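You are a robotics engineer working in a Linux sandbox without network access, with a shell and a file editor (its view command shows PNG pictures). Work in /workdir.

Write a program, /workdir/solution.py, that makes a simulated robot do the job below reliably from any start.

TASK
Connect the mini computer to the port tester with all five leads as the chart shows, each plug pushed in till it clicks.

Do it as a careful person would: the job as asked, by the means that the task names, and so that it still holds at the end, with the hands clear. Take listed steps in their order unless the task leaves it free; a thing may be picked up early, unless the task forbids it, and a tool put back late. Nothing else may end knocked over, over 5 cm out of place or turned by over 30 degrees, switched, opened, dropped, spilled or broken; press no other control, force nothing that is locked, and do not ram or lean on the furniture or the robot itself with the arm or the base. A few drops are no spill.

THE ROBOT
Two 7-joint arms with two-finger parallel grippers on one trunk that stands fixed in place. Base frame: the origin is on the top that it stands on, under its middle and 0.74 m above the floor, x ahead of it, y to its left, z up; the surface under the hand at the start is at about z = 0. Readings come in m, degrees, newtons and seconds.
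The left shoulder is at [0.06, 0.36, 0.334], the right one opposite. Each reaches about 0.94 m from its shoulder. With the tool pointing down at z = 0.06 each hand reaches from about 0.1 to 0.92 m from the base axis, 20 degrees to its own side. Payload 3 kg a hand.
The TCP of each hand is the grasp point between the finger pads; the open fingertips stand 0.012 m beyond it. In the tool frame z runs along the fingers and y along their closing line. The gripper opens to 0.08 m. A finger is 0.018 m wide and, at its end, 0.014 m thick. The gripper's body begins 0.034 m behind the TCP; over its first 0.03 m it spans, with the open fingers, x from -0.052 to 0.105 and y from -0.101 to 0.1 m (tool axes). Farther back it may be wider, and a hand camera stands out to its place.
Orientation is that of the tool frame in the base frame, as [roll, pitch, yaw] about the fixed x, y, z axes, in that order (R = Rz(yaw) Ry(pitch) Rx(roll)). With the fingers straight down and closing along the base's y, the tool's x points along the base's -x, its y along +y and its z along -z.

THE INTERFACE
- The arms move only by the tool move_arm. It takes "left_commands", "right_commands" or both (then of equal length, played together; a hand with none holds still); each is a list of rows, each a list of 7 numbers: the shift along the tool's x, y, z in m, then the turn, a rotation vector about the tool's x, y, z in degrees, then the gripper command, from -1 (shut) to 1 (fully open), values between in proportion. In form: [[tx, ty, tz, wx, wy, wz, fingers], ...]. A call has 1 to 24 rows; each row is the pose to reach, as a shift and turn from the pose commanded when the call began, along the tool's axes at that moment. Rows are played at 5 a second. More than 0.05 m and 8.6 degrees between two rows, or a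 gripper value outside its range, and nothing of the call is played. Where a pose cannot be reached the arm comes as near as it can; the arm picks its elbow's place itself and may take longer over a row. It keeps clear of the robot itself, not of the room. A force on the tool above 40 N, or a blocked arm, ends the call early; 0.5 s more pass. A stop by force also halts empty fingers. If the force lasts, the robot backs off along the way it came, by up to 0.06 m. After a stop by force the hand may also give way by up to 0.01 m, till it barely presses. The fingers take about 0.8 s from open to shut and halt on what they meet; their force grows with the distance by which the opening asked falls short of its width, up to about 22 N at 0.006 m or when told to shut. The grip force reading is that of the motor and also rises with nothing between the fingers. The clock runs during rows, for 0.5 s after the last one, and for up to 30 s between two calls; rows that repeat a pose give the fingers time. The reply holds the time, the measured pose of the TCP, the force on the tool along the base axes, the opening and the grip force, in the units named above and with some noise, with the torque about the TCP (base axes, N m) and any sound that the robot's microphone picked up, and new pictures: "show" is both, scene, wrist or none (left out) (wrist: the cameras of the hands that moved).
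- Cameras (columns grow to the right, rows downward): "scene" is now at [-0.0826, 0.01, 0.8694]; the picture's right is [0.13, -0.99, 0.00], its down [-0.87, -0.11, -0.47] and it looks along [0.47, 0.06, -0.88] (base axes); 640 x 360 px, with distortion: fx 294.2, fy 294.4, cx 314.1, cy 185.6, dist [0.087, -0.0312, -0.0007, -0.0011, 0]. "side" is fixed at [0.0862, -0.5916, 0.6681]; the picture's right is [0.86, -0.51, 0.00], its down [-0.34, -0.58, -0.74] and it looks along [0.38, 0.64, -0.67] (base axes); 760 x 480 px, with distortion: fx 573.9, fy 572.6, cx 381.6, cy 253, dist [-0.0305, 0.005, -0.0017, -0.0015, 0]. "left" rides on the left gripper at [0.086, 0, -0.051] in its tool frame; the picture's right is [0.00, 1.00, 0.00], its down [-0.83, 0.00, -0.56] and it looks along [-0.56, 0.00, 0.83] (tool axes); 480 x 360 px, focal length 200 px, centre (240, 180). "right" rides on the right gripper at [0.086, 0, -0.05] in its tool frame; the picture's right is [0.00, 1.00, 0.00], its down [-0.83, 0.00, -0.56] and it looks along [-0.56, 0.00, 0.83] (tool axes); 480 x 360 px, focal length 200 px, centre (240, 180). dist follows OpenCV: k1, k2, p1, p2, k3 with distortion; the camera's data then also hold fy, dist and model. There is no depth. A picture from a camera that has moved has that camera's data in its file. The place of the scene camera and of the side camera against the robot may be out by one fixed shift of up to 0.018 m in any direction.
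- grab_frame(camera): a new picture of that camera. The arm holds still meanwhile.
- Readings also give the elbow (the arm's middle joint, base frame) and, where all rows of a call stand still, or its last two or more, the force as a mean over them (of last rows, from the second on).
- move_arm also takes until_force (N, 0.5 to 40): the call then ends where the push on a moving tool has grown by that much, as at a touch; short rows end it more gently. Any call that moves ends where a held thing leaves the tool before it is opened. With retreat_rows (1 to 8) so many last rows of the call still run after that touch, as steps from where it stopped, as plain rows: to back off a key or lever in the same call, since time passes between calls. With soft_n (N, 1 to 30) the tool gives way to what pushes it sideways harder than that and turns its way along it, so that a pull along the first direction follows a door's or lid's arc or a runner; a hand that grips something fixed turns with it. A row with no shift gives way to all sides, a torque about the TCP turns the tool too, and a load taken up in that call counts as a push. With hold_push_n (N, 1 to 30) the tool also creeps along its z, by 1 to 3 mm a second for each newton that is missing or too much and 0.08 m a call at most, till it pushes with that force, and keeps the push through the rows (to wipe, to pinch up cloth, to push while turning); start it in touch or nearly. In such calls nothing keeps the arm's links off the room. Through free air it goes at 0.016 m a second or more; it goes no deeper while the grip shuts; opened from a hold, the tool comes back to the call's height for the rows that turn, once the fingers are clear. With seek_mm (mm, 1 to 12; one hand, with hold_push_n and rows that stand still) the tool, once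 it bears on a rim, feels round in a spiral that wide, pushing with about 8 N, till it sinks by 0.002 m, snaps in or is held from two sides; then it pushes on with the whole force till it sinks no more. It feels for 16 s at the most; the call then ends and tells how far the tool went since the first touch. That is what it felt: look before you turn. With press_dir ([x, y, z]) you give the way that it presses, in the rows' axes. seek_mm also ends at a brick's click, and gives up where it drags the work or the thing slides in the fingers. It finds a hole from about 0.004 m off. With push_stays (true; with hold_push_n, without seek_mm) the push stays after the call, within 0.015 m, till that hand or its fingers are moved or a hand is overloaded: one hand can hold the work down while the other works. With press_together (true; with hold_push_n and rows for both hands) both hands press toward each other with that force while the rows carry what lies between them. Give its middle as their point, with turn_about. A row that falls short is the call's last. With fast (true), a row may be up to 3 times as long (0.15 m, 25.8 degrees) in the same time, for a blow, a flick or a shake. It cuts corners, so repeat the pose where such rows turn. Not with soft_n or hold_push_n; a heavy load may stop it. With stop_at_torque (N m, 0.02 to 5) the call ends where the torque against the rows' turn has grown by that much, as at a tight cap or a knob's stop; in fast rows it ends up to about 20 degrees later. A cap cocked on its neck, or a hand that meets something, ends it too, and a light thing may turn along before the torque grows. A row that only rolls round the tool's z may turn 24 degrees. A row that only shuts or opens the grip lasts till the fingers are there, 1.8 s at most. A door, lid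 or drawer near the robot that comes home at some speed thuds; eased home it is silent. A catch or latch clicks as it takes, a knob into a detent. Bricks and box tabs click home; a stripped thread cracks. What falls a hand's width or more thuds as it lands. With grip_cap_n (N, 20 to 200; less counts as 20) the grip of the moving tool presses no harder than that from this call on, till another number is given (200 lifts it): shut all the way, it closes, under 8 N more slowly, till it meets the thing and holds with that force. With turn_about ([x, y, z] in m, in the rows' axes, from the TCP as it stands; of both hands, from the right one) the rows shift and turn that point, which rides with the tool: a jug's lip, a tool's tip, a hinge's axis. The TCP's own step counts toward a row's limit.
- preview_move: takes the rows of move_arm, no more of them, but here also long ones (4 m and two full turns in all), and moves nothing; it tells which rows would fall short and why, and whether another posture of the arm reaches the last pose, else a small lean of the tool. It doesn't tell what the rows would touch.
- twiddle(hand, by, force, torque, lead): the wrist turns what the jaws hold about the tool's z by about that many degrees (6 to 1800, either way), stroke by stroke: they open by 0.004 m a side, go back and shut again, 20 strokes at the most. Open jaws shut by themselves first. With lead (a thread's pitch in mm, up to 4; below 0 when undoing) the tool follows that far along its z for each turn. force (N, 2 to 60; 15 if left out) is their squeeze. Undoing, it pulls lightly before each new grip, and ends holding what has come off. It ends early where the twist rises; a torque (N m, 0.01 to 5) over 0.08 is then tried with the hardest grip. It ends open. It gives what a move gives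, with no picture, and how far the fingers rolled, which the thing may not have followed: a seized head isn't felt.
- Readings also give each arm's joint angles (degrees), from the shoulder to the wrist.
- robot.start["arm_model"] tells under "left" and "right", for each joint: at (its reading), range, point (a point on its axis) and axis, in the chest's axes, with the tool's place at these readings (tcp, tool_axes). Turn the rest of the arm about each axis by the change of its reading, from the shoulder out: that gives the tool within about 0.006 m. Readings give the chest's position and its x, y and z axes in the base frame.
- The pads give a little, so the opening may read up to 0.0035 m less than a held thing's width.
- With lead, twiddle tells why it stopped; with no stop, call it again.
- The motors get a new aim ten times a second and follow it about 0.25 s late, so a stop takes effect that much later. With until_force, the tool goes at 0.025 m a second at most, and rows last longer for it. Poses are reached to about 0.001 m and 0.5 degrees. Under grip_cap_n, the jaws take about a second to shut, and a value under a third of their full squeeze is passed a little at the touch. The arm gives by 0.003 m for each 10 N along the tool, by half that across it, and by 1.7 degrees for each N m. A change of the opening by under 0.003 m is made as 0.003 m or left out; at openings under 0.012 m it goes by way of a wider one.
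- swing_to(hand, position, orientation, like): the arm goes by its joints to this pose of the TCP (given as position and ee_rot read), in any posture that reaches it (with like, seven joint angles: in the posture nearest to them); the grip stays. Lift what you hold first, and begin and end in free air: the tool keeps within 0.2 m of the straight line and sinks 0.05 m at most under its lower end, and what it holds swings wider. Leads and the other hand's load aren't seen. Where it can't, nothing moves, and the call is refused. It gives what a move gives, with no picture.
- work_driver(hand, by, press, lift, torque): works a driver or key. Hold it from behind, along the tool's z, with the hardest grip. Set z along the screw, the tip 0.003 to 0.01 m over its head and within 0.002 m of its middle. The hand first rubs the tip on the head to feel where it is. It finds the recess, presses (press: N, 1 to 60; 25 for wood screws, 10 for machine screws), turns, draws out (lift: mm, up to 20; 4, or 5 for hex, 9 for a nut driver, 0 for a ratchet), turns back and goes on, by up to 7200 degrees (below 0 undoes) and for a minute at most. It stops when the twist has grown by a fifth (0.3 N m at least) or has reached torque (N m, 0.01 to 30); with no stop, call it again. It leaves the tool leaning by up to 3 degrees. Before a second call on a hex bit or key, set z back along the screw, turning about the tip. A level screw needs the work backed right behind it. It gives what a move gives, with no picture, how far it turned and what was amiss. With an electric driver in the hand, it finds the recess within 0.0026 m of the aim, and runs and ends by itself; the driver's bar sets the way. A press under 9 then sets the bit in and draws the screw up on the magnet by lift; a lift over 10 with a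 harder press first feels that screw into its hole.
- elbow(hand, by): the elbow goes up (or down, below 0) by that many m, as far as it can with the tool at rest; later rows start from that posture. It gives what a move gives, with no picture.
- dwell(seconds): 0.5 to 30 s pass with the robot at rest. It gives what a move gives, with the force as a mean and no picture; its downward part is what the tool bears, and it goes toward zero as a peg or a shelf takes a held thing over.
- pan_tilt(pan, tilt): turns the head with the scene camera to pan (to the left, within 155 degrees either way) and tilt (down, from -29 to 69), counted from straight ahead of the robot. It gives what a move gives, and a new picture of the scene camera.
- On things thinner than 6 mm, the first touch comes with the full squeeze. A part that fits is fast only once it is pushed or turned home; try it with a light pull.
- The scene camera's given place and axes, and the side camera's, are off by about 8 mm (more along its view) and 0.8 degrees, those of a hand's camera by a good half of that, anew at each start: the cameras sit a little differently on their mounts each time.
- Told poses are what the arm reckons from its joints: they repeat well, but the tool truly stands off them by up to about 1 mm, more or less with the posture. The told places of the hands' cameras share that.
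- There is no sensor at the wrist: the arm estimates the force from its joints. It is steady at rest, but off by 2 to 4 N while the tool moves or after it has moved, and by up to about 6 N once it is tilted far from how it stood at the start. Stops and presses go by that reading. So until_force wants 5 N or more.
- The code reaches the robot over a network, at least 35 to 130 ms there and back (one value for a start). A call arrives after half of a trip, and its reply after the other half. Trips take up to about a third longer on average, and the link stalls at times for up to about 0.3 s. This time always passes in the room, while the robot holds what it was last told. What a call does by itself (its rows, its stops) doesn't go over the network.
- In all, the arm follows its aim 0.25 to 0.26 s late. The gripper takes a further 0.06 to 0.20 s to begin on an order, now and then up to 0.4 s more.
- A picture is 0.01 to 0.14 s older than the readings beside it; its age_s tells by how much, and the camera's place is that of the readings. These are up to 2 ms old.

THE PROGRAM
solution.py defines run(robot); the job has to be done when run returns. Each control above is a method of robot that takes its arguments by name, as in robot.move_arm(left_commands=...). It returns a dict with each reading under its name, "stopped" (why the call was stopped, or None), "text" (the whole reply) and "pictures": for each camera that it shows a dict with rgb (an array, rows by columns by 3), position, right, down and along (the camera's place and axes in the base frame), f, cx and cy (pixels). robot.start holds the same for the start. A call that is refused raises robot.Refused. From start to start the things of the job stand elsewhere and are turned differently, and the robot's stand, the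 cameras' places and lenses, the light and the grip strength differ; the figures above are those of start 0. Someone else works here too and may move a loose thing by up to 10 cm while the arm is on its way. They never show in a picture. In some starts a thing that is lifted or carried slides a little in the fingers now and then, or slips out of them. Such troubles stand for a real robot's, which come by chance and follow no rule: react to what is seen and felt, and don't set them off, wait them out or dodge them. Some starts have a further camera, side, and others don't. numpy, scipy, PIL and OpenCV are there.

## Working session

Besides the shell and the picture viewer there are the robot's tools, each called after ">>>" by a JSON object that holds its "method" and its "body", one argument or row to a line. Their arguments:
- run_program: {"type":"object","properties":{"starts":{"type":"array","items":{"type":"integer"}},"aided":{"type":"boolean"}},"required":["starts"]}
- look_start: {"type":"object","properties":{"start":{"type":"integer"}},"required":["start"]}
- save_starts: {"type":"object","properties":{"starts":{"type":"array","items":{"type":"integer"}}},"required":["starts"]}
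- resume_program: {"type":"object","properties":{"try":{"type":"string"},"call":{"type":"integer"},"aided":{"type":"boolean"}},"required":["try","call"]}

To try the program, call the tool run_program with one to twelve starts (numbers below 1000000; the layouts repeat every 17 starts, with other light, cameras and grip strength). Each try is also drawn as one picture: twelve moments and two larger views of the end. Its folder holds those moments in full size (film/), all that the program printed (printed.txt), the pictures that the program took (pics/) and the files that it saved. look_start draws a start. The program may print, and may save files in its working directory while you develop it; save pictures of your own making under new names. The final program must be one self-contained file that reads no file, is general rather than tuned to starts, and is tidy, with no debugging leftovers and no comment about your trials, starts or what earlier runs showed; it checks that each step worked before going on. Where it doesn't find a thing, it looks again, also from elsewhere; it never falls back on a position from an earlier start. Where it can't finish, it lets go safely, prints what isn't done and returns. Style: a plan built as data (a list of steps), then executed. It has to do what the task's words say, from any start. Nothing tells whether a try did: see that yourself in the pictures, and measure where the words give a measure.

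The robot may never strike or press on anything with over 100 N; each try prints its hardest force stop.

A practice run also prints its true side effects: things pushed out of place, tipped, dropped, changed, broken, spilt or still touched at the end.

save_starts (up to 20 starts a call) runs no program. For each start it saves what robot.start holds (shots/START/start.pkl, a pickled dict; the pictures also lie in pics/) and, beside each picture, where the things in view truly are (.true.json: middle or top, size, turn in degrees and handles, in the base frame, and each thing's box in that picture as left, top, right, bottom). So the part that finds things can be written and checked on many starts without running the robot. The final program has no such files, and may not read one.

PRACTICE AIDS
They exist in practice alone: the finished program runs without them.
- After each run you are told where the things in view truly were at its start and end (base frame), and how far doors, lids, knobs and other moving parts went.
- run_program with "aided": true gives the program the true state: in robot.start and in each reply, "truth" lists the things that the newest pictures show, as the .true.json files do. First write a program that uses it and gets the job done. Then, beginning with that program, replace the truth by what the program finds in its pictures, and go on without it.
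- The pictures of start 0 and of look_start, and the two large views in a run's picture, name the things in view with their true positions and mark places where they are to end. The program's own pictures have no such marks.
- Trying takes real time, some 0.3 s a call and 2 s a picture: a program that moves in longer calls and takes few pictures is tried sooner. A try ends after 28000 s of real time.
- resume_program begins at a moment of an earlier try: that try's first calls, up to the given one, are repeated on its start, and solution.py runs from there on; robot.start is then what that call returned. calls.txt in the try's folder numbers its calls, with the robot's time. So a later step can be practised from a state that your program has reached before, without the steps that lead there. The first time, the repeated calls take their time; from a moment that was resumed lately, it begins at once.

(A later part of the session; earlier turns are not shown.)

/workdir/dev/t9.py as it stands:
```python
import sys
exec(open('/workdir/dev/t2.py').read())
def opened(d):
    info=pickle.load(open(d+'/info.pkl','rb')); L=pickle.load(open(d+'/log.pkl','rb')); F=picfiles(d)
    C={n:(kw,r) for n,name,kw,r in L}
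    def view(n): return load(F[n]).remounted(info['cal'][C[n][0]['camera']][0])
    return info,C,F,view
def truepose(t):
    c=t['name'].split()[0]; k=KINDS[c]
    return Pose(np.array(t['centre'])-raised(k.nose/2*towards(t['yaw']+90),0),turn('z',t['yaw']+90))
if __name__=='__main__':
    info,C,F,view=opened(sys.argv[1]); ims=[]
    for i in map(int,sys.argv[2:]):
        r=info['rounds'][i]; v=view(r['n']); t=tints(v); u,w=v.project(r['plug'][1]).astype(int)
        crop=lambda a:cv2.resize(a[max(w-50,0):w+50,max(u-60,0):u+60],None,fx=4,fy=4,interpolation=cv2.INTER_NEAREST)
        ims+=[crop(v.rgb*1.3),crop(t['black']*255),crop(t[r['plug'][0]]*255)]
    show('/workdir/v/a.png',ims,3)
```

>>> {"method": "run_program", "body": {
  "starts": [86,88,89,91,92,93,99,101],
  "aided": true
}}

```text
start 86: the program ran to its end; ended at 1339 s after 656 calls; force stops 0; side effects: none; picture: runs/015_start86/film.png
truly, at the start (base frame, m): black lead middle [0.28, -0.074, 0.002]; black plug middle [0.275, 0.177, 0.006], turned 1.0 degrees; black plug middle [0.283, -0.326, 0.006], turned -179.0 degrees; blue lead middle [0.223, -0.111, 0.003]; blue plug middle [0.233, 0.148, 0.007], turned -2.0 degrees; blue plug middle [0.183, -0.369, 0.007], turned 174.0 degrees; white lead middle [0.357, -0.001, 0.002]; white plug middle [0.382, 0.262, 0.006], turned -6.0 degrees; white plug middle [0.33, -0.263, 0.006], turned 174.0 degrees; red lead middle [0.204, -0.093, 0.002]; red plug middle [0.154, 0.153, 0.005], turned 7.0 degrees; red plug middle [0.246, -0.339, 0.005], turned -176.0 degrees; green lead middle [0.328, 0.069, 0.002]; green plug middle [0.353, 0.328, 0.005], turned -6.0 degrees; green plug middle [0.3, -0.191, 0.005], turned 174.0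 degrees; wiring chart middle [0.603, -0.017, 0.158], turned -90.0 degrees
truly, at the end (base frame, m): black lead middle [0.26, 0.04, 0.013]; black plug middle [0.377, 0.184, 0.03], turned -90.0 degrees; black plug middle [0.377, -0.076, 0.03], turned -90.0 degrees; blue lead middle [0.259, 0.002, 0.014]; blue plug middle [0.38, 0.147, 0.029], turned -90.0 degrees; blue plug middle [0.38, -0.148, 0.03], turned -90.0 degrees; white lead middle [0.274, -0.023, 0.014]; white plug middle [0.376, 0.112, 0.03], turned -89.0 degrees; white plug middle [0.376, -0.04, 0.03], turned -90.0 degrees; red lead middle [0.256, -0.057, 0.014]; red plug middle [0.378, 0.076, 0.03], turned -90.0 degrees; red plug middle [0.377, -0.184, 0.03], turned -90.0 degrees; green lead middle [0.258, 0.009, 0.015]; green plug middle [0.38, 0.04, 0.03], turned -90.0 degrees; green plug middle [0.38, -0.112, 0.03], turned -90.0 degrees
 None 0.98 0.98 0.98 0.98 0.96
  look c31 t lid 1.00 None 0.98 0.98 0.99 0.98 0.97
#0 c39 white>c [383. 258.] h84 s1.24 sweep 0.034 
#1 c61 white>c [382. 259.] h83 s1.23 sweep 0.032 
Trying again, as the lead resists.
  look c78 c lid 0.89 None 0.98 0.98 0.99 0.98 0.96
  look c80 t lid 0.96 None 0.98 0.98 0.98 0.98 0.97
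#2 c88 white>c [366. 259.] h94 s1.22 sweep 0.026 
#3 c106 white>c [339. 255.] h107 s1.24 sweep 0.015 
#4 c126 white>t [ 330. -259.] h-95 s1.27 shift 0.002 
#5 c146 white>c [333. 230.] h90 s1.24 shift 0.004 
#6 c165 white>t [ 334. -256.] h-87 s1.27 shift 0.010 
#7 c182 green>t [ 302. -172.] h-93 s1.29 sweep 0.020 
#8 c202 green>t [ 282. -179.] h-68 s1.30 sweep 0.017 
#9 c222 white>c [273. 212.] h98 s1.21 shift 0.005 
#10 c241 green>t [ 257. -179.] h-74 s1.31 shift 0.003 
#11 c260 white>c [241. 227.] h110 s1.27 connect 0.000 
#12 c282 black>c [269. 171.] h87 s0.97 shift 0.003 
#13 c298 black>c [256. 205.] h92 s0.99 connect 0.000 
#14 c316 black>t [ 266. -240.] h-75 s1.07 shift 0.005 
#15 c339 black>t [ 325. -150.] h2 s0.93 connect 0.000 
#16 c359 blue>c [235. 144.] h90 s1.28 connect 0.000 
#17 c380 green>t [ 162. -197.] h-115 s1.27 connect 0.000 
#18 c404 red>c [157. 151.] h97 s1.27 connect 0.000 
#19 c426 white>t [ 332. -314.] h-56 s1.27 connect 0.000 
#20 c446 green>c [328. 313.] h81 s1.27 shift 0.003 
Trying again, as the plug slipped out of the fingers.
  look c458 c lid 0.90 None 0.49 0.58 0.00 0.52 0.95
  look c462 t lid 0.93 None 0.53 0.98 0.00 0.98 0.42
#21 c470 green>c [332. 317.] h74 s1.28 connect 0.000 
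#22 c488 red>t [ 248. -342.] h-81 s1.17 sweep 0.007 
#23 c508 red>t [ 346. -333.] h-59 s1.27 connect 0.000 
#24 c524 blue>t [ 197. -268.] h-87 s1.22 tow 0.007 
#25 c547 blue>t [ 221. -225.] h-78 s1.28 connect 0.000 
again c568 red>t [ 0.6 -0.1 -0.6] [-3.9, 0.3, 0.3] 0
again c578 white>t [ 0.3  0.5 -0.1] [-4.6, 0.4, 3.0] 0
again c588 green>t [ 0.3 -0.7 -0.2] [-4.4, 1.1, 3.2] 0
again c598 black>t [0.1 0.3 0. ] [-1.9, -1.0, 0.9] 0
again c611 green>c [ 0.2  0.1 -0.2] [-2.5, -0.7, 1.1] 0
again c621 red>c [ 0.2  0.  -0.2] [-2.5, -1.6, 1.6] 0
again c631 blue>c [ 0.5  0.5 -0.2] [-2.7, -1.6, 2.2] 0
again c641 black>c [ 0.  -0.2 -0.1] [-1.4, -1.4, 0.6] 0
Trying again, as the fingers came down on something.
  look c652 c lid 0.92 None 0.50 0.60 0.00 0.52 0.47
  look c654 t lid 0.98 None 0.52 0.58 0.00 0.53 0.43
All five leads are connected.
real 2013 s {'swing_to': (39, 101), 'move_arm': (482, 1735), 'elbow': (42, 44), 'grab_frame': (93, 81)}

start 88: the program ran to its end; ended at 1172 s after 590 calls; force stops 1, the hardest at 40 N; side effects: none; picture: runs/015_start88/film.png
truly, at the start (base frame, m): black lead middle [0.398, 0.157, 0.004]; black plug middle [0.462, 0.393, 0.006], turned -9.0 degrees; black plug middle [0.345, -0.084, 0.006], turned 163.0 degrees; blue lead middle [0.18, 0.027, 0.002]; blue plug middle [0.164, 0.288, 0.007], turned 3.0 degrees; blue plug middle [0.194, -0.234, 0.007], turned -177.0 degrees; white lead middle [0.405, 0.042, 0.002]; white plug middle [0.382, 0.305, 0.006], turned 1.0 degrees; white plug middle [0.418, -0.222, 0.006], turned -175.0 degrees; red lead middle [0.283, -0.027, 0.002]; red plug middle [0.251, 0.223, 0.005], turned 7.0 degrees; red plug middle [0.312, -0.278, 0.005], turned -173.0 degrees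; green lead middle [0.362, 0.158, 0.002]; green plug middle [0.329, 0.414, 0.005], turned 8.0 degrees; green plug middle [0.398, -0.096, 0.005], turned 179.0 degrees; mini computer middle [0.491, 0.162, 0.028], turned -90.0 degrees
truly, at the end (base frame, m): black lead middle [0.343, 0.097, 0.011]; black plug middle [0.426, 0.234, 0.029], turned -90.0 degrees; black plug middle [0.427, -0.026, 0.03], turned -90.0 degrees; blue lead middle [0.309, 0.05, 0.015]; blue plug middle [0.43, 0.198, 0.03], turned -90.0 degrees; blue plug middle [0.431, -0.098, 0.03], turned -90.0 degrees; white lead middle [0.298, 0.046, 0.011]; white plug middle [0.426, 0.162, 0.029], turned -90.0 degrees; white plug middle [0.426, 0.01, 0.03], turned -90.0 degrees; red lead middle [0.306, -0.003, 0.015]; red plug middle [0.427, 0.126, 0.03], turned -89.0 degrees; red plug middle [0.428, -0.134, 0.03], turned -90.0 degrees; green lead middle [0.31, 0.06, 0.014]; green plug middle [0.43, 0.09, 0.03], turned -90.0 degrees; green plug middle [0.43, -0.062, 0.03], turned -90.0 degrees
  look c12 c lid 0.98 None 0.97 0.99 0.98 0.98 0.95
  look c14 t lid 0.99 None 0.97 0.99 0.98 0.98 0.97
  look c27 c lid 0.98 None 0.97 0.98 0.99 0.98 0.94
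  look c29 t lid 1.00 None 0.97 0.97 0.98 0.97 0.96
#0 c39 white>t [ 417. -218.] h-85 s1.27 shift 0.007 other
#1 c59 white>c [385. 270.] h89 s1.25 sweep 0.016 
#2 c78 green>t [390. -78.] h-61 s1.29 sweep 0.016 
#3 c97 green>t [ 348. -104.] h-29 s1.30 shift 0.003 
#4 c113 green>t [373. -97.] h-28 s1.29 sweep 0.007 
#5 c136 green>t [ 343. -110.] h-41 s1.30 connect 0.020 
Trying again, as the fingers came down on something.
  look c144 c lid 0.92 None 0.98 0.99 0.99 0.98 0.96
  look c146 t lid 0.98 None 0.97 0.98 0.99 0.98 0.94
#6 c154 green>t [ 344. -110.] h-42 s1.30 sweep 0.018 
#7 c177 black>c [405. 312.] h50 s0.92 sweep 0.005 
#8 c199 white>t [ 357. -199.] h-47 s1.27 sweep 0.005 
#9 c220 white>t [ 351. -200.] h-31 s1.27 connect 0.000 
#10 c240 white>c [289. 222.] h48 s1.24 shift 0.003 
#11 c256 white>c [332. 206.] h31 s1.27 connect 0.000 
#12 c276 green>t [270. -77.] h-28 s1.29 connect 0.002 
#13 c296 red>c [245. 214.] h56 s1.30 shift 0.003 
#14 c315 black>t [227. -79.] h-64 s0.97 shift 0.003 
#15 c331 black>t [248. -65.] h-58 s0.90 connect 0.000 
#16 c357 red>c [218. 221.] h86 s1.28 connect 0.000 
#17 c375 blue>c [162. 283.] h94 s1.22 tow 0.008 
#18 c397 blue>c [181. 221.] h100 s1.28 connect 0.000 
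#19 c419 blue>t [ 200. -215.] h-94 s1.29 connect 0.000 
#20 c440 black>c [360. 341.] h100 s0.92 connect 0.000 
#21 c459 green>c [320. 346.] h62 s1.29 connect 0.000 
#22 c479 red>t [ 304. -240.] h-57 s1.28 connect 0.000 
again c498 blue>t [0.  0.1 0.1] [-0.8, 0.6, 0.1] 0
again c508 black>t [0.2 0.  0. ] [-1.3, 0.0, 1.4] 0
again c518 green>t [ 0.   0.4 -0.1] [-2.5, 1.2, 0.8] 0
again c528 white>t [ 0.   0.4 -0.1] [-4.4, 1.0, 1.4] 0
again c541 green>c [ 0.1  0.5 -0.2] [-2.5, 0.8, 1.5] 0
again c551 black>c [ 0.1  0.6 -0.2] [-2.6, -2.1, 4.0] 0
again c561 blue>c [ 0.   0.1 -0.2] [-2.5, -3.0, 2.3] 0
again c571 red>c [ 1.2  0.1 -2.3] [-2.9, -0.7, 2.0] 0
again c581 white>c [0.7 0.2 0.2] [-3.0, -2.2, -0.1] 0
  look c586 c lid 0.95 None 0.48 0.63 0.00 0.54 0.46
  look c588 t lid 0.98 None 0.51 0.55 0.00 0.48 0.38
All five leads are connected.
real 1800 s {'swing_to': (37, 90), 'move_arm': (438, 1565), 'elbow': (31, 29), 'grab_frame': (84, 69)}

start 89: the program ran to its end; ended at 1203 s after 603 calls; force stops 0; side effects: none; picture: runs/015_start89/film.png
truly, at the start (base frame, m): black lead middle [0.389, 0.036, 0.004]; black plug middle [0.344, 0.283, 0.006], turned 6.0 degrees; black plug middle [0.438, -0.21, 0.006], turned -168.0 degrees; blue lead middle [0.187, 0.113, 0.002]; blue plug middle [0.209, 0.374, 0.007], turned -5.0 degrees; blue plug middle [0.161, -0.147, 0.007], turned 175.0 degrees; white lead middle [0.378, 0.162, 0.003]; white plug middle [0.385, 0.424, 0.006], turned -2.0 degrees; white plug middle [0.37, -0.1, 0.006], turned 179.0 degrees; red lead middle [0.292, -0.022, 0.002]; red plug middle [0.263, 0.228, 0.005], turned 6.0 degrees; red plug middle [0.315, -0.273, 0.005], turned -174.0 degrees; green lead middle [0.268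, 0.07, 0.003]; green plug middle [0.303, 0.326, 0.005], turned -6.0 degrees; green plug middle [0.244, -0.188, 0.005], turned 174.0 degrees; wiring chart middle [0.662, 0.124, 0.158], turned -89.0 degrees
truly, at the end (base frame, m): black lead middle [0.307, 0.144, 0.012]; black plug middle [0.427, 0.284, 0.03], turned -90.0 degrees; black plug middle [0.427, 0.024, 0.03], turned -90.0 degrees; blue lead middle [0.309, 0.101, 0.017]; blue plug middle [0.431, 0.248, 0.03], turned -90.0 degrees; blue plug middle [0.431, -0.048, 0.03], turned -90.0 degrees; white lead middle [0.305, 0.113, 0.014]; white plug middle [0.425, 0.212, 0.029], turned -90.0 degrees; white plug middle [0.427, 0.06, 0.03], turned -90.0 degrees; red lead middle [0.307, 0.034, 0.013]; red plug middle [0.427, 0.176, 0.03], turned -88.0 degrees; red plug middle [0.428, -0.084, 0.03], turned -90.0 degrees; green lead middle [0.329, 0.056, 0.015]; green plug middle [0.43, 0.14, 0.03], turned -90.0 degrees; green plug middle [0.43, -0.012, 0.03], turned -90.0 degrees
.98 0.98 0.99 0.98 0.93
  look c18 t lid 0.99 None 0.98 0.98 0.99 0.98 0.97
  look c31 c lid 0.98 None 0.96 0.97 0.98 0.98 0.89
  look c33 t lid 0.98 None 0.96 0.97 0.97 0.98 0.93
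#0 c43 white>t [371. -97.] h-90 s1.28 sweep 0.013 
#1 c66 black>c [345. 279.] h95 s0.98 sweep 0.012 
#2 c86 black>c [331. 272.] h80 s1.00 shift 0.005 
#3 c105 black>t [ 408. -102.] h-71 s1.00 sweep 0.012 
#4 c127 black>t [ 335. -126.] h-70 s0.97 sweep 0.023 
#5 c145 black>t [ 328. -105.] h-65 s0.90 connect 0.023 
Trying again, as the fingers came down on something.
  look c154 c lid 0.97 None 0.99 0.98 0.99 0.98 0.92
  look c157 t lid 0.99 None 0.98 0.98 0.99 0.98 0.96
#6 c163 black>t [ 328. -105.] h-65 s0.88 connect 0.030 
Trying again, as the fingers came down on something.
  look c172 c lid 0.94 None 0.98 0.98 0.99 0.98 0.95
  look c175 t lid 0.99 None 0.98 0.98 0.99 0.98 0.97
#7 c181 white>t [305. -92.] h-71 s1.29 shift 0.004 
#8 c197 white>t [350. -33.] h-24 s1.28 connect 0.000 
#9 c217 black>t [ 328. -105.] h-65 s0.97 shift 0.004 
#10 c235 black>t [342. -95.] h-51 s0.98 connect 0.004 
#11 c256 green>c [302. 320.] h86 s1.24 shift 0.003 
#12 c273 red>c [264. 226.] h95 s1.18 shift 0.004 
#13 c289 red>c [336. 178.] h41 s1.30 connect 0.000 
#14 c305 green>c [252. 309.] h117 s1.19 tow 0.007 
#15 c326 green>c [276. 290.] h128 s1.29 connect 0.000 
#16 c347 white>c [392. 322.] h100 s1.29 shift 0.005 
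#17 c367 white>c [280. 298.] h145 s1.29 connect 0.000 
#18 c385 blue>c [208. 368.] h86 s1.21 tow 0.011 
#19 c407 blue>c [237. 240.] h98 s1.28 connect 0.000 
#20 c429 blue>t [ 167. -156.] h-104 s1.29 connect 0.000 
#21 c450 red>t [ 311. -244.] h-78 s1.27 connect 0.000 
#22 c472 black>c [311. 388.] h97 s1.04 connect 0.000 
#23 c494 green>t [ 240. -200.] h-83 s1.28 connect 0.000 
again c515 red>t [ 1.  -0.5  0. ] [-4.2, 0.7, -0.4] 0
again c525 blue>t [ 0.3 -0.3 -0.1] [-5.1, 1.0, 1.0] 0
again c535 black>t [-0.1 -0.5  0. ] [-3.4, -2.7, 0.4] 0
again c545 white>t [ 0.1 -0.8  0.4] [-3.2, 1.1, -1.3] 0
again c558 black>c [0. 0. 0.] [-2.9, 2.0, 0.1] 0
again c568 blue>c [ 0.5  0.3 -0.1] [-2.4, 1.1, 0.3] 0
again c578 white>c [ 0.2  0.1 -0.1] [-2.4, -1.8, 1.6] 0
again c588 green>c [0.1 0.2 0. ] [-2.9, 1.8, 0.1] 0
Trying again, as the fingers came down on something.
  look c599 c lid 0.96 None 0.54 0.71 0.00 0.53 0.45
  look c601 t lid 0.97 None 0.55 0.60 0.00 0.48 0.38
All five leads are connected.
real 1808 s {'swing_to': (25, 64), 'move_arm': (440, 1573), 'elbow': (50, 50), 'grab_frame': (88, 73)}

start 91: the program ran to its end; ended at 1581 s after 790 calls; force stops 0; side effects: none; picture: runs/015_start91/film.png
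truly, at the start (base frame, m): black lead middle [0.388, 0.051, 0.002]; black plug middle [0.334, 0.297, 0.006], turned 12.0 degrees; black plug middle [0.439, -0.195, 0.006], turned -168.0 degrees; blue lead middle [0.246, 0.092, 0.002]; blue plug middle [0.224, 0.352, 0.007], turned 5.0 degrees; blue plug middle [0.266, -0.169, 0.007], turned -175.0 degrees; white lead middle [0.402, 0.153, 0.003]; white plug middle [0.393, 0.416, 0.006], turned 2.0 degrees; white plug middle [0.408, -0.111, 0.006], turned -177.0 degrees; red lead middle [0.207, 0.023, 0.002]; red plug middle [0.195, 0.275, 0.005], turned 2.0 degrees; red plug middle [0.217, -0.229, 0.005], turned -178.0 degrees; green lead middle [0.276, 0.185, 0.002]; green plug middle [0.272, 0.446, 0.005], turned 0.0 degrees; green plug middle [0.276, -0.076, 0.005], turned -180.0 degrees; port tester middle [0.491, 0.038, 0.039], turned -90.0 degrees
truly, at the end (base frame, m): black lead middle [0.314, 0.179, 0.015]; black plug middle [0.427, 0.334, 0.03], turned -90.0 degrees; black plug middle [0.427, 0.074, 0.03], turned -90.0 degrees; blue lead middle [0.312, 0.147, 0.013]; blue plug middle [0.431, 0.298, 0.03], turned -90.0 degrees; blue plug middle [0.431, 0.002, 0.03], turned -90.0 degrees; white lead middle [0.322, 0.202, 0.012]; white plug middle [0.426, 0.261, 0.03], turned -88.0 degrees; white plug middle [0.426, 0.11, 0.03], turned -90.0 degrees; red lead middle [0.309, 0.113, 0.017]; red plug middle [0.427, 0.226, 0.03], turned -90.0 degrees; red plug middle [0.427, -0.034, 0.03], turned -90.0 degrees; green lead middle [0.303, 0.132, 0.014]; green plug middle [0.43, 0.19, 0.03], turned -90.0 degrees; green plug middle [0.43, 0.038, 0.03], turned -90.0 degrees
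c163 green>t [277. -68.] h-88 s1.28 shift 0.003 
#7 c181 green>t [310. -68.] h-72 s1.28 connect 0.000 
#8 c200 blue>c [224. 346.] h94 s1.23 sweep 0.024 
#9 c222 blue>c [276. 318.] h115 s1.28 connect 0.000 
#10 c239 red>c [195. 272.] h91 s1.21 tow 0.007 
#11 c260 red>c [161. 210.] h117 s1.29 connect 0.000 
#12 c277 white>c [304. 462.] h149 s1.21 sweep 0.141 
#13 c295 white>c [294. 425.] h171 s1.24 sweep 0.096 
#14 c319 blue>t [ 265. -135.] h-88 s1.28 connect 0.000 
#15 c342 green>c [403.  37.] h-6 s0.83 sweep 0.074 
#16 c363 green>c [403.  38.] h-6 s0.83 sweep 0.076 
#17 c384 green>c [400.  37.] h-12 s0.80 sweep 0.081 
Trying again, as the fingers came down on something.
  look c394 c lid 0.92 None 0.54 0.76 0.95 0.63 0.90
  look c396 t lid 0.98 None 0.54 0.58 0.00 0.98 0.42
#18 c403 green>c [403.  38.] h-7 s0.82 sweep 0.080 
#19 c417 white>c [269. 436.] h124 s1.24 tow 0.009 
#20 c436 white>c [298. 362.] h142 s1.28 shift 0.005 
#21 c456 white>c [226. 264.] h-166 s1.25 shift 0.006 
#22 c474 green>c [243. 428.] h102 s1.21 tow 0.019 
#23 c495 green>c [399.  39.] h13 s0.89 tow 0.012 
Trying again, as the lead resists.
  look c514 c lid 0.91 None 0.55 0.74 0.96 0.61 0.89
  look c516 t lid 0.97 None 0.54 0.00 0.00 0.97 0.44
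#24 c526 red>t [ 211. -176.] h-100 s1.27 connect 0.000 
#25 c552 green>c [369.  26.] h39 s0.76 tow 0.016 
#26 c575 green>c [296. 280.] h50 s1.10 tow 0.018 
#27 c599 green>c [226. 156.] h36 s1.29 shift 0.002 
#28 c620 green>c [199. 162.] h46 s1.28 connect 0.000 
#29 c641 white>c [294. 114.] h-69 s1.15 shift 0.015 
#30 c661 white>c [329. 117.] h-41 s1.17 shift 0.009 
#31 c677 white>c [345. 133.] h-30 s1.29 connect 0.000 
again c696 green>c [ 0.2 -0.2  0. ] [-3.0, -3.0, 0.6] 0
Trying again, as the fingers came down on something.
  look c707 c lid 0.95 None 0.54 0.76 0.00 0.58 0.45
  look c709 t lid 0.97 None 0.53 0.59 0.00 0.46 0.39
again c716 blue>c [0.3 0.6 0.1] [-3.1, -0.4, 0.8] 0
again c726 black>c [-0.1  0.1  0.1] [-3.5, 0.5, 0.3] 0
again c739 red>t [ 1.6  0.1 -0.5] [-5.5, -0.2, 3.2] 0
again c749 blue>t [ 0.2 -0.1 -0.9] [-3.6, -1.9, 1.4] 0
again c759 green>t [ 0.3 -0.1  0. ] [-3.4, -1.6, 4.1] 0
again c769 black>t [ 0.1 -0.2  0. ] [-3.1, -1.7, 2.1] 0
again c779 white>t [ 0.4  0.2 -0.1] [-2.6, -1.2, 2.0] 0
  look c785 c lid 0.92 None 0.54 0.73 0.00 0.45 0.45
  look c788 t lid 0.95 None 0.56 0.54 0.00 0.43 0.42
All five leads are connected.
real 2452 s {'swing_to': (46, 143), 'move_arm': (574, 2091), 'elbow': (61, 60), 'grab_frame': (109, 95)}

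start 92: the program ran to its end; ended at 819 s after 417 calls; force stops 0; side effects: none; picture: runs/015_start92/film.png
truly, at the start (base frame, m): black lead middle [0.335, -0.044, 0.002]; black plug middle [0.322, 0.208, 0.006], turned 3.0 degrees; black plug middle [0.346, -0.295, 0.006], turned -177.0 degrees; blue lead middle [0.232, -0.027, 0.002]; blue plug middle [0.182, 0.228, 0.007], turned 11.0 degrees; blue plug middle [0.279, -0.282, 0.007], turned -176.0 degrees; white lead middle [0.391, 0.065, 0.003]; white plug middle [0.381, 0.325, 0.006], turned 4.0 degrees; white plug middle [0.405, -0.196, 0.006], turned -177.0 degrees; red lead middle [0.369, 0.146, 0.003]; red plug middle [0.324, 0.395, 0.005], turned 10.0 degrees; red plug middle [0.414, -0.102, 0.005], turned -171.0 degrees; green lead middle [0.255, 0.068, 0.003]; green plug middle [0.274, 0.328, 0.005], turned -3.0 degrees; green plug middle [0.224, -0.191, 0.005], turned 172.0 degrees; wiring chart middle [0.664, 0.049, 0.158], turned -89.0 degrees
truly, at the end (base frame, m): black lead middle [0.306, 0.102, 0.013]; black plug middle [0.427, 0.234, 0.03], turned -90.0 degrees; black plug middle [0.427, -0.026, 0.03], turned -90.0 degrees; blue lead middle [0.309, 0.05, 0.014]; blue plug middle [0.431, 0.198, 0.03], turned -90.0 degrees; blue plug middle [0.431, -0.098, 0.03], turned -90.0 degrees; white lead middle [0.292, 0.057, 0.014]; white plug middle [0.426, 0.162, 0.03], turned -90.0 degrees; white plug middle [0.426, 0.01, 0.03], turned -90.0 degrees; red lead middle [0.31, 0.011, 0.013]; red plug middle [0.428, 0.126, 0.03], turned -90.0 degrees; red plug middle [0.428, -0.134, 0.03], turned -90.0 degrees; green lead middle [0.301, 0.049, 0.014]; green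 plug middle [0.43, 0.09, 0.03], turned -90.0 degrees; green plug middle [0.43, -0.062, 0.03], turned -90.0 degrees
  look c13 c lid 0.98 None 0.96 0.97 0.97 0.97 0.86
  look c16 t lid 0.99 None 0.97 0.97 0.98 0.97 0.90
  look c29 c lid 0.99 None 0.96 0.98 0.98 0.98 0.95
  look c31 t lid 0.99 None 0.98 0.99 0.99 0.99 0.96
#0 c41 red>t [415. -99.] h-80 s1.27 sweep 0.037 other
#1 c66 white>c [381. 321.] h84 s1.24 connect 0.000 
#2 c88 white>t [ 378. -161.] h-42 s1.27 sweep 0.007 
#3 c104 white>t [ 347. -203.] h-50 s1.28 sweep 0.011 
#4 c123 white>t [ 335. -198.] h-36 s1.27 connect 0.000 
#5 c141 red>t [324. -85.] h-66 s1.28 connect 0.000 
#6 c162 red>c [328. 302.] h86 s1.28 connect 0.000 
#7 c183 black>c [315. 182.] h66 s0.91 connect 0.000 
#8 c205 black>t [ 311. -185.] h-78 s0.94 connect 0.000 
#9 c224 green>t [ 226. -185.] h-96 s1.28 connect 0.000 
#10 c246 blue>c [185. 223.] h100 s1.27 connect 0.000 
#11 c268 blue>t [ 266. -216.] h-80 s1.29 connect 0.000 
#12 c286 green>c [274. 329.] h91 s1.23 shift 0.002 
#13 c305 green>c [294. 330.] h83 s1.29 connect 0.000 
again c325 blue>c [0.  0.1 0. ] [-4.0, -2.2, 2.1] 0
again c335 black>c [0.  0.3 0. ] [-2.3, -3.3, 1.5] 0
again c345 red>c [ 0.6  0.6 -0.2] [-2.3, -3.4, 0.2] 0
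again c355 white>c [0.  0.1 0.1] [-4.5, -3.7, 0.2] 0
again c368 blue>t [ 0.   0.  -0.1] [-3.8, 0.0, -0.9] 0
again c378 green>t [ 0.  -0.6 -0.1] [-1.5, -0.7, -0.6] 0
again c388 black>t [0.  0.  0.1] [-2.8, -0.8, -1.8] 0
again c398 red>t [0.1 0.  0. ] [-4.0, -0.1, -0.8] 0
again c408 white>t [ 0.  -0.4 -0.2] [-2.5, -1.3, -0.6] 0
  look c413 c lid 0.93 None 0.54 0.72 0.00 0.38 0.43
  look c415 t lid 0.98 None 0.57 0.62 0.00 0.38 0.44
All five leads are connected.
real 1367 s {'swing_to': (25, 57), 'move_arm': (311, 1211), 'elbow': (26, 25), 'grab_frame': (55, 45)}

start 93: the program ran to its end; ended at 1122 s after 546 calls; force stops 0; side effects: none; picture: runs/015_start93/film.png
truly, at the start (base frame, m): black lead middle [0.326, 0.04, 0.002]; black plug middle [0.32, 0.292, 0.006], turned 1.0 degrees; black plug middle [0.329, -0.211, 0.006], turned -179.0 degrees; blue lead middle [0.365, -0.061, 0.003]; blue plug middle [0.402, 0.191, 0.007], turned 3.0 degrees; blue plug middle [0.319, -0.314, 0.007], turned 170.0 degrees; white lead middle [0.403, -0.055, 0.002]; white plug middle [0.373, 0.207, 0.006], turned 0.0 degrees; white plug middle [0.435, -0.316, 0.006], turned -172.0 degrees; red lead middle [0.263, -0.018, 0.002]; red plug middle [0.261, 0.235, 0.005], turned 0.0 degrees; red plug middle [0.264, -0.27, 0.005], turned -180.0 degrees; green lead middle [0.357, 0.118, 0.002]; green plug middle [0.333, 0.378, 0.005], turned 6.0 degrees; green plug middle [0.383, -0.14, 0.005], turned -179.0 degrees; wiring chart middle [0.656, 0.106, 0.158], turned -90.0 degrees
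truly, at the end (base frame, m): black lead middle [0.32, 0.121, 0.012]; black plug middle [0.427, 0.234, 0.03], turned -90.0 degrees; black plug middle [0.427, -0.026, 0.03], turned -90.0 degrees; blue lead middle [0.336, 0.028, 0.013]; blue plug middle [0.43, 0.198, 0.03], turned -90.0 degrees; blue plug middle [0.43, -0.098, 0.03], turned -90.0 degrees; white lead middle [0.349, 0.029, 0.016]; white plug middle [0.426, 0.162, 0.029], turned -89.0 degrees; white plug middle [0.427, 0.01, 0.03], turned -90.0 degrees; red lead middle [0.307, -0.001, 0.013]; red plug middle [0.427, 0.126, 0.03], turned -90.0 degrees; red plug middle [0.428, -0.134, 0.03], turned -90.0 degrees; green lead middle [0.303, 0.051, 0.013]; green plug middle [0.43, 0.09, 0.03], turned -90.0 degrees; green plug middle [0.43, -0.062, 0.03], turned -90.0 degrees
  look c12 c lid 0.99 None 0.97 0.99 0.98 0.99 0.96
  look c14 t lid 0.99 None 0.98 0.99 0.99 0.99 0.97
  look c28 c lid 0.99 None 0.98 0.99 0.99 0.99 0.96
  look c30 t lid 1.00 None 0.98 0.99 0.98 0.99 0.96
#0 c38 blue>c [405. 184.] h92 s1.28 sweep 0.030 
#1 c59 green>t [ 382. -135.] h-88 s1.27 sweep 0.015 
#2 c79 green>t [ 382. -135.] h-87 s1.27 sweep 0.021 
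#3 c100 blue>c [357. 190.] h71 s1.28 sweep 0.018 
#4 c121 green>t [ 333. -129.] h-53 s1.29 shift 0.004 
#5 c137 green>t [375. -91.] h-22 s1.29 connect 0.000 
#6 c155 black>t [ 313. -200.] h-67 s0.86 shift 0.004 
#7 c174 blue>c [317. 173.] h52 s1.29 sweep 0.015 
#8 c190 blue>c [316. 173.] h51 s1.28 connect 0.000 
#9 c208 black>c [288. 283.] h64 s0.92 shift 0.003 
#10 c224 black>c [335. 242.] h36 s1.00 connect 0.000 
#11 c244 white>c [273. 180.] h91 s1.25 shift 0.003 
#12 c262 red>c [248. 230.] h83 s1.29 connect 0.000 
Trying again, as the fingers came down on something.
  look c274 c lid 0.94 None 0.49 0.62 0.99 0.99 0.95
  look c277 t lid 0.98 None 0.97 0.99 0.98 0.99 0.43
#13 c288 red>c [248. 230.] h83 s1.28 connect 0.007 
#14 c310 black>t [ 224. -175.] h-98 s0.92 connect 0.000 
#15 c332 white>c [202. 153.] h144 s1.25 connect 0.000 
#16 c354 white>t [ 419. -264.] h-61 s1.26 connect 0.000 
#17 c377 green>c [336. 340.] h57 s1.29 connect 0.000 
#18 c397 blue>t [ 316. -239.] h-84 s1.28 connect 0.000 
#19 c415 red>t [ 262. -254.] h-87 s1.20 sweep 0.005 
#20 c434 red>t [ 287. -257.] h-91 s1.27 connect 0.000 
again c454 blue>t [-0.3 -0.2 -0.5] [-3.6, -0.9, 0.8] 0
again c464 white>t [-0.3  0.4 -1. ] [-5.7, 0.5, -0.3] 0
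again c474 black>t [ 0.3 -0.3  0.2] [-3.0, -1.0, 0.1] 0
again c484 green>t [ 0.9  0.3 -0.4] [-3.1, -1.1, -0.1] 0
again c497 green>c [ 0.6  0.  -0.1] [-5.1, -3.9, 0.2] 0
Trying again, as the fingers came down on something.
  look c508 c lid 0.95 None 0.50 0.67 0.00 0.49 0.53
  look c510 t lid 0.98 None 0.53 0.52 0.00 0.50 0.40
Trying again, as the fingers came down on something.
  look c518 c lid 0.93 None 0.49 0.60 0.00 0.50 0.52
  look c520 t lid 0.97 None 0.51 0.55 0.00 0.48 0.42
again c527 black>c [ 0.9 -0.1 -0.5] [-3.9, -3.0, -2.0] 0
again c537 blue>c [0.2 0.2 0. ] [-2.2, -1.7, 0.3] 0
  look c542 c lid 0.94 None 0.50 0.61 0.00 0.49 0.53
  look c544 t lid 0.98 None 0.50 0.60 0.00 0.44 0.35
All five leads are connected.
real 1770 s {'swing_to': (26, 58), 'move_arm': (401, 1556), 'elbow': (37, 37), 'grab_frame': (82, 73)}

start 99: the program ran to its end; ended at 1716 s after 900 calls; force stops 1, the hardest at 40 N; side effects: none; picture: runs/015_start99/film.png
truly, at the start (base frame, m): black lead middle [0.331, -0.063, 0.004]; black plug middle [0.303, 0.186, 0.008], turned 1.0 degrees; black plug middle [0.378, -0.31, 0.006], turned -171.0 degrees; blue lead middle [0.311, 0.151, 0.004]; blue plug middle [0.262, 0.407, 0.007], turned 10.0 degrees; blue plug middle [0.36, -0.104, 0.007], turned -171.0 degrees; white lead middle [0.341, 0.108, 0.003]; white plug middle [0.376, 0.369, 0.006], turned -7.0 degrees; white plug middle [0.311, -0.153, 0.006], turned -177.0 degrees; red lead middle [0.346, -0.07, 0.003]; red plug middle [0.341, 0.181, 0.005], turned 6.0 degrees; red plug middle [0.344, -0.322, 0.005], turned 180.0 degrees; green lead middle [0.281, 0.001, 0.002]; green plug middle [0.338, 0.255, 0.005], turned -12.0 degrees; green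 plug middle [0.221, -0.253, 0.005], turned 167.0 degrees; mini computer middle [0.441, 0.162, 0.028], turned -90.0 degrees
truly, at the end (base frame, m): black lead middle [0.269, 0.091, 0.014]; black plug middle [0.377, 0.234, 0.03], turned -90.0 degrees; black plug middle [0.377, -0.026, 0.03], turned -90.0 degrees; blue lead middle [0.209, 0.018, 0.007]; blue plug middle [0.2, 0.187, 0.007], turned -49.0 degrees; blue plug middle [0.38, -0.098, 0.03], turned -90.0 degrees; white lead middle [0.262, 0.094, 0.017]; white plug middle [0.376, 0.163, 0.03], turned 90.0 degrees; white plug middle [0.376, 0.01, 0.03], turned -90.0 degrees; red lead middle [0.286, 0.022, 0.015]; red plug middle [0.377, 0.127, 0.031], turned -90.0 degrees; red plug middle [0.377, -0.134, 0.03], turned -90.0 degrees; green lead middle [0.244, 0.021, 0.014]; green plug middle [0.379, 0.091, 0.03], turned -90.0 degrees; green plug middle [0.38, -0.062, 0.03], turned -90.0 degrees; mini computer middle [0.442, 0.162, 0.028], turned -90.0 degrees
7 
#8 c205 blue>t [287. -88.] h-55 s1.27 connect 0.000 
#9 c225 green>c [283. 256.] h53 s1.30 shift 0.003 
#10 c241 green>c [337. 195.] h4 s1.30 connect 0.000 
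#11 c263 white>t [ 252. -141.] h-69 s1.26 shift 0.003 
#12 c281 white>c [347. 321.] h56 s1.26 sweep 0.005 
#13 c297 red>c [252. 188.] h78 s1.23 sweep 0.022 
#14 c315 red>c [252. 188.] h77 s1.27 sweep 0.016 
Trying again, as the right arm stopped: the pose is out of reach.
  look c324 c lid 0.93 None 0.98 0.98 0.98 0.98 0.43
  look c326 t lid 0.97 None 0.97 0.68 0.98 0.98 0.88
#15 c334 red>c [252. 188.] h78 s1.27 connect 0.021 
Trying again, as the fingers came down on something.
  look c343 c lid 0.92 None 0.97 0.97 0.98 0.98 0.44
  look c347 t lid 0.97 None 0.97 0.69 0.98 0.98 0.88
#16 c356 red>c [252. 188.] h78 s1.27 sweep 0.020 
#17 c375 black>c [186. 200.] h89 s0.92 shift 0.003 
#18 c397 red>c [252. 188.] h78 s1.26 shift 0.003 
#19 c415 white>t [ 177. -151.] h-103 s1.26 connect 0.000 
#20 c438 black>c [129. 192.] h117 s0.99 connect 0.000 
#21 c460 black>t [ 315. -186.] h-68 s0.95 sweep 0.013 
#22 c480 red>t [ 314. -273.] h-47 s1.27 connect 0.000 
#23 c501 black>t [ 266. -181.] h-74 s0.98 connect 0.000 
#24 c525 white>c [306. 352.] h81 s1.27 connect 0.000 
#25 c547 green>t [ 226. -233.] h-87 s1.27 connect 0.000 
#26 c565 blue>c [179. 327.] h84 s1.24 tow 0.010 
#27 c585 blue>c [163. 300.] h98 s1.23 tow 0.011 
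#28 c603 blue>c [151. 249.] h80 s1.20 tow 0.011 
#29 c620 blue>c [148. 224.] h69 s1.20 sweep 0.005 
#30 c634 blue>c [167. 250.] h75 s1.21 tow 0.013 
#31 c651 blue>c [148. 233.] h75 s1.20 tow 0.015 
#32 c670 red>c [223. 218.] h93 s1.28 shift 0.006 
#33 c686 red>c [233. 250.] h105 s1.28 connect 0.002 
#34 c709 blue>c [155. 204.] h58 s1.27 sweep 0.007 
#35 c727 blue>c [161. 230.] h72 s1.21 sweep 0.010 
#36 c743 blue>c [200. 241.] h65 s1.20 tow 0.017 
#37 c762 blue>c [192. 214.] h55 s1.20 tow 0.019 
#38 c786 blue>c [184. 199.] h47 s1.26 sweep 0.012 
#39 c810 blue>c [180. 208.] h56 s1.28 sweep 0.015 
#40 c826 blue>c [182. 213.] h63 s1.29 tow 0.021 
#41 c847 blue>c [168. 196.] h55 s1.28 sweep 0.015 
#42 c862 blue>c [171. 233.] h77 s1.21 sweep 0.022 
#43 c882 blue>c [208. 229.] h60 s1.28 tow 0.023 
BUDGET [('black', 'computer'), ('black', 'tester'), ('blue', 'tester'), ('green', 'computer'), ('green', 'tester'), ('red', 'computer'), ('red', 'tester'), ('white', 'computer'), ('white', 'tester')]
real 2570 s {'swing_to': (51, 133), 'move_arm': (633, 2161), 'elbow': (74, 72), 'grab_frame': (142, 123)}

start 101: the program ran to its end; ended at 1608 s after 844 calls; force stops 0; side effects: none; picture: runs/015_start101/film.png
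truly, at the start (base frame, m): black lead middle [0.343, -0.036, 0.002]; black plug middle [0.351, 0.215, 0.006], turned -2.0 degrees; black plug middle [0.332, -0.288, 0.006], turned 178.0 degrees; blue lead middle [0.221, 0.061, 0.003]; blue plug middle [0.224, 0.318, 0.007], turned -11.0 degrees; blue plug middle [0.146, -0.173, 0.007], turned 140.0 degrees; white lead middle [0.382, 0.058, 0.002]; white plug middle [0.364, 0.321, 0.006], turned 4.0 degrees; white plug middle [0.398, -0.205, 0.006], turned -176.0 degrees; red lead middle [0.19, -0.069, 0.002]; red plug middle [0.136, 0.177, 0.005], turned 12.0 degrees; red plug middle [0.243, -0.316, 0.005], turned -168.0 degrees; green lead middle [0.296, 0.085, 0.002]; green plug middle [0.287, 0.346, 0.005], turned 2.0 degrees; green plug middle [0.302, -0.176, 0.005], turned -178.0 degrees; wiring chart middle [0.668, 0.04, 0.158], turned -89.0 degrees
truly, at the end (base frame, m): black lead middle [0.307, 0.093, 0.015]; black plug middle [0.427, 0.234, 0.03], turned -90.0 degrees; black plug middle [0.427, -0.026, 0.03], turned -90.0 degrees; blue lead middle [0.31, 0.054, 0.013]; blue plug middle [0.43, 0.198, 0.03], turned -90.0 degrees; blue plug middle [0.431, -0.098, 0.03], turned -90.0 degrees; white lead middle [0.325, 0.037, 0.013]; white plug middle [0.426, 0.162, 0.029], turned -90.0 degrees; white plug middle [0.427, 0.01, 0.03], turned -90.0 degrees; red lead middle [0.31, -0.013, 0.016]; red plug middle [0.427, 0.125, 0.029], turned -89.0 degrees; red plug middle [0.428, -0.134, 0.03], turned -90.0 degrees; green lead middle [0.312, 0.054, 0.012]; green plug middle [0.43, 0.09, 0.03], turned -90.0 degrees; green plug middle [0.43, -0.062, 0.03], turned -90.0 degrees
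h-74 s1.24 connect 0.000 
#18 c402 green>c [286. 358.] h80 s1.29 connect 0.000 
#19 c420 red>t [ 243. -311.] h-77 s1.22 sweep 0.005 
#20 c441 red>t [ 280. -306.] h-88 s1.25 connect 0.000 
#21 c473 red>c [ 335. -123.] h-28 s0.61 connect 0.000 
Trying again, as the fingers do not hold the plug.
  look c488 c lid 0.94 None 0.49 0.62 0.00 0.98 0.47
  look c491 t lid 0.98 None 0.50 0.54 0.00 0.46 0.38
#22 c514 red>c [ 402. -131.] h-3 s0.67 tow 0.011 other
Trying again, as the lead resists.
  look c534 c lid 0.89 None 0.53 0.71 0.00 0.96 0.37
  look c536 t lid 0.95 None 0.55 0.54 0.00 0.39 0.40
#23 c558 red>c [ 389. -113.] h15 s0.65 tow 0.017 other
Trying again, as the lead resists.
  look c578 c lid 0.95 None 0.54 0.70 0.00 0.97 0.43
  look c580 t lid 0.97 None 0.56 0.53 0.00 0.37 0.40
#24 c602 red>c [ 390. -119.] h6 s0.60 tow 0.018 other
Trying again, as the lead resists.
  look c620 c lid 0.91 None 0.54 0.69 0.00 0.96 0.44
  look c622 t lid 0.97 None 0.56 0.54 0.00 0.00 0.44
#25 c639 red>c [107. 167.] h112 s1.28 connect 0.002 
again c660 green>c [ 0.1  0.4 -0.2] [-4.4, 1.8, 2.7] 0
again c670 blue>c [0.1 0.2 0. ] [-2.5, 1.8, 3.3] 0
again c680 black>c [ 0.   0.5 -0.1] [-3.2, -0.7, 5.2] 0
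Trying again, as the fingers came down on something.
  look c691 c lid 0.94 None 0.47 0.59 0.00 0.49 0.43
  look c693 t lid 0.98 None 0.51 0.52 0.00 0.00 0.39
The red plug has come out of the tester.
again c701 red>t [-0.5 -0.2 -0.3] [-1.7, -0.1, 1.1] 0
#26 c710 red>t [ 421. -135.] h-4 s0.87 tow 0.007 
  look c725 c lid 0.94 None 0.53 0.68 0.00 0.39 0.42
  look c727 t lid 0.92 None 0.54 0.54 0.00 0.96 0.40
#27 c733 red>t [ 372. -146.] h0 s1.27 connect 0.002 
again c752 white>t [ 0.1 -0.2 -0.1] [-3.3, 1.3, -0.7] 0
again c762 blue>t [ 0.1  0.2 -0.1] [-3.0, 0.4, 0.0] 0
again c772 green>t [ 0.   0.3 -0.2] [-3.7, 1.5, -0.2] 0
again c782 black>t [ 0.  -0.3  0.2] [-2.2, -2.5, -0.9] 0
Trying again, as the fingers came down on something.
  look c796 c lid 0.94 None 0.48 0.58 0.00 0.53 0.46
  look c798 t lid 0.97 None 0.51 0.54 0.00 0.48 0.37
again c805 green>c [ 0.1  0.2 -0.3] [-4.1, 1.6, 4.0] 0
again c815 blue>c [0.4 0.6 0. ] [-2.8, -0.1, 3.2] 0
again c825 black>c [0.1 0.  0.1] [-3.5, 0.5, 2.7] 0
again c835 white>c [0.3 0.4 0.1] [-2.3, 1.2, 2.0] 0
  look c840 c lid 0.92 None 0.48 0.61 0.00 0.46 0.45
  look c842 t lid 0.96 None 0.51 0.56 0.00 0.46 0.41
All five leads are connected.
real 2326 s {'swing_to': (53, 138), 'move_arm': (596, 1945), 'elbow': (66, 60), 'grab_frame': (129, 105)}
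```

```bash
cd /workdir; cat dev/rd.py dev/t12.py dev/t14.py; python dev/rd.py runs/015_start99 26 44
```

```text
import sys
__name__='x'
exec(open('/workdir/dev/t8.py').read())
d=sys.argv[1]; R=pickle.load(open(d+'/info.pkl','rb'))['rounds']
a,b=(int(sys.argv[2]),int(sys.argv[3])) if len(sys.argv)>2 else (0,99)
sel=[(i,r) for i,r in enumerate(R) if a<=i<=b]
cols=3 if len(sel)>8 else 2
show('/workdir/v/a.png',[drawround(r,470 if cols==3 else 700,'#%d'%i) for i,r in sel],cols)
# replay the scenes of recorded rounds with the present vision; compare with truth
import sys
__name__='x'
exec(open('/workdir/dev/t8.py').read()); exec(open('/workdir/dev/t9.py').read())
def scenes(d,sel=None):
    info,C,F,view=opened(d); R=info['rounds']; plugged=set()
    for i,r in enumerate(R):
        if 'plugged' in r: plugged=set(r['plugged'])
        ns=[]
        for k in sorted((k for k in F if k<=r['n']),reverse=True):
            z=view(k).pose.p[2]
            if z<0.25 and ns: break
            ns.append(k)
            if len(ns)>=8: break
        hand=BOXES[r['box']]['hand']; boxes={n:Pose(*b) for n,b in info['cal'][hand][1].items()}
        if sel is None or i in sel: yield i,r,[view(k) for k in ns[:3][::-1]],boxes,set(plugged),C[r['n']][1].get('truth',[])
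        if r['steps'] and r['steps'][0][0]=='pick_up': plugged.add((r['plug'][0],r['box']))
if sys.argv[0].endswith('t12.py'):
    E=[]
    for d in sys.argv[1:]:
        for i,r,vs,boxes,plugged,truth in scenes(d):
            sc=Scene(vs,boxes,plugged)
            low=[(p.colour,round(float(p.score),2)) for p in sc.plugs if p.score<0.8]
            if len(sc.plugs)+len(plugged)!=10 or low: print(d[-2:],i,len(sc.plugs)+len(plugged),low)
            if vs[-1].pose.p[2]>0.25: continue
            ps=[p for p in sc.plugs if p.colour==r['plug'][0] and abs(p.place-flat(r['plug'][1]))<0.02]
            T=[t for t in truth if t['name']==r['plug'][0]+' plug']
            if ps and T:
                t=min(T,key=lambda t:np.linalg.norm(t['centre']-r['plug'][1])); tp=truepose(t); p=ps[0]
                E.append((p.colour,*(tp.local(p.pose.p)[:2]*1000),wrap(p.pose.heading-tp.heading)))
    for c in KINDS:
        e=np.array([x[1:] for x in E if x[0]==c]); print(c,'along',e[:,0].round(0),'\n  lat',e[:,1].round(0),'\n  head',e[:,2].round(0))
import sys
__name__='x'
exec(open('/workdir/dev/t12.py').read().split("if sys.argv[0]")[0])
rig=FakeRig(); ims=[]; dice=np.random.default_rng(0)
for a in sys.argv[1:]:
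    d,sel=a.split(':'); sel=[int(x) for x in sel.split(',')]
    for i,r,vs,boxes,plugged,truth in scenes('/workdir/runs/'+d,sel):
        for h in HANDS: rig.arms[h].boxes=boxes
        sc=Scene(vs,boxes,plugged)
        ps=[p for p in sc.plugs if p.colour==r['plug'][0] and abs(p.place-flat(r['plug'][1]))<0.03]
        if not ps: print(d,i,'lost'); continue
        arm=rig.arms[BOXES[r['box']]['hand']]
        t=time.time(); job=Job(rig); job.rig=rig; job.plugged=plugged; pl=Planner(job,sc,ps[0],r['box']); o=pl.plan()
        print(d,i,ps[0].colour,o.way,'%.3f'%o.cost,'%.1fs'%(time.time()-t),o.steps and o.steps[0].details['arm'] is arm)
        ims.append(drawround(asdict(pl,o),470,d[-2:]+'#%d'%i))
show('/workdir/v/a.png',ims,3)
```

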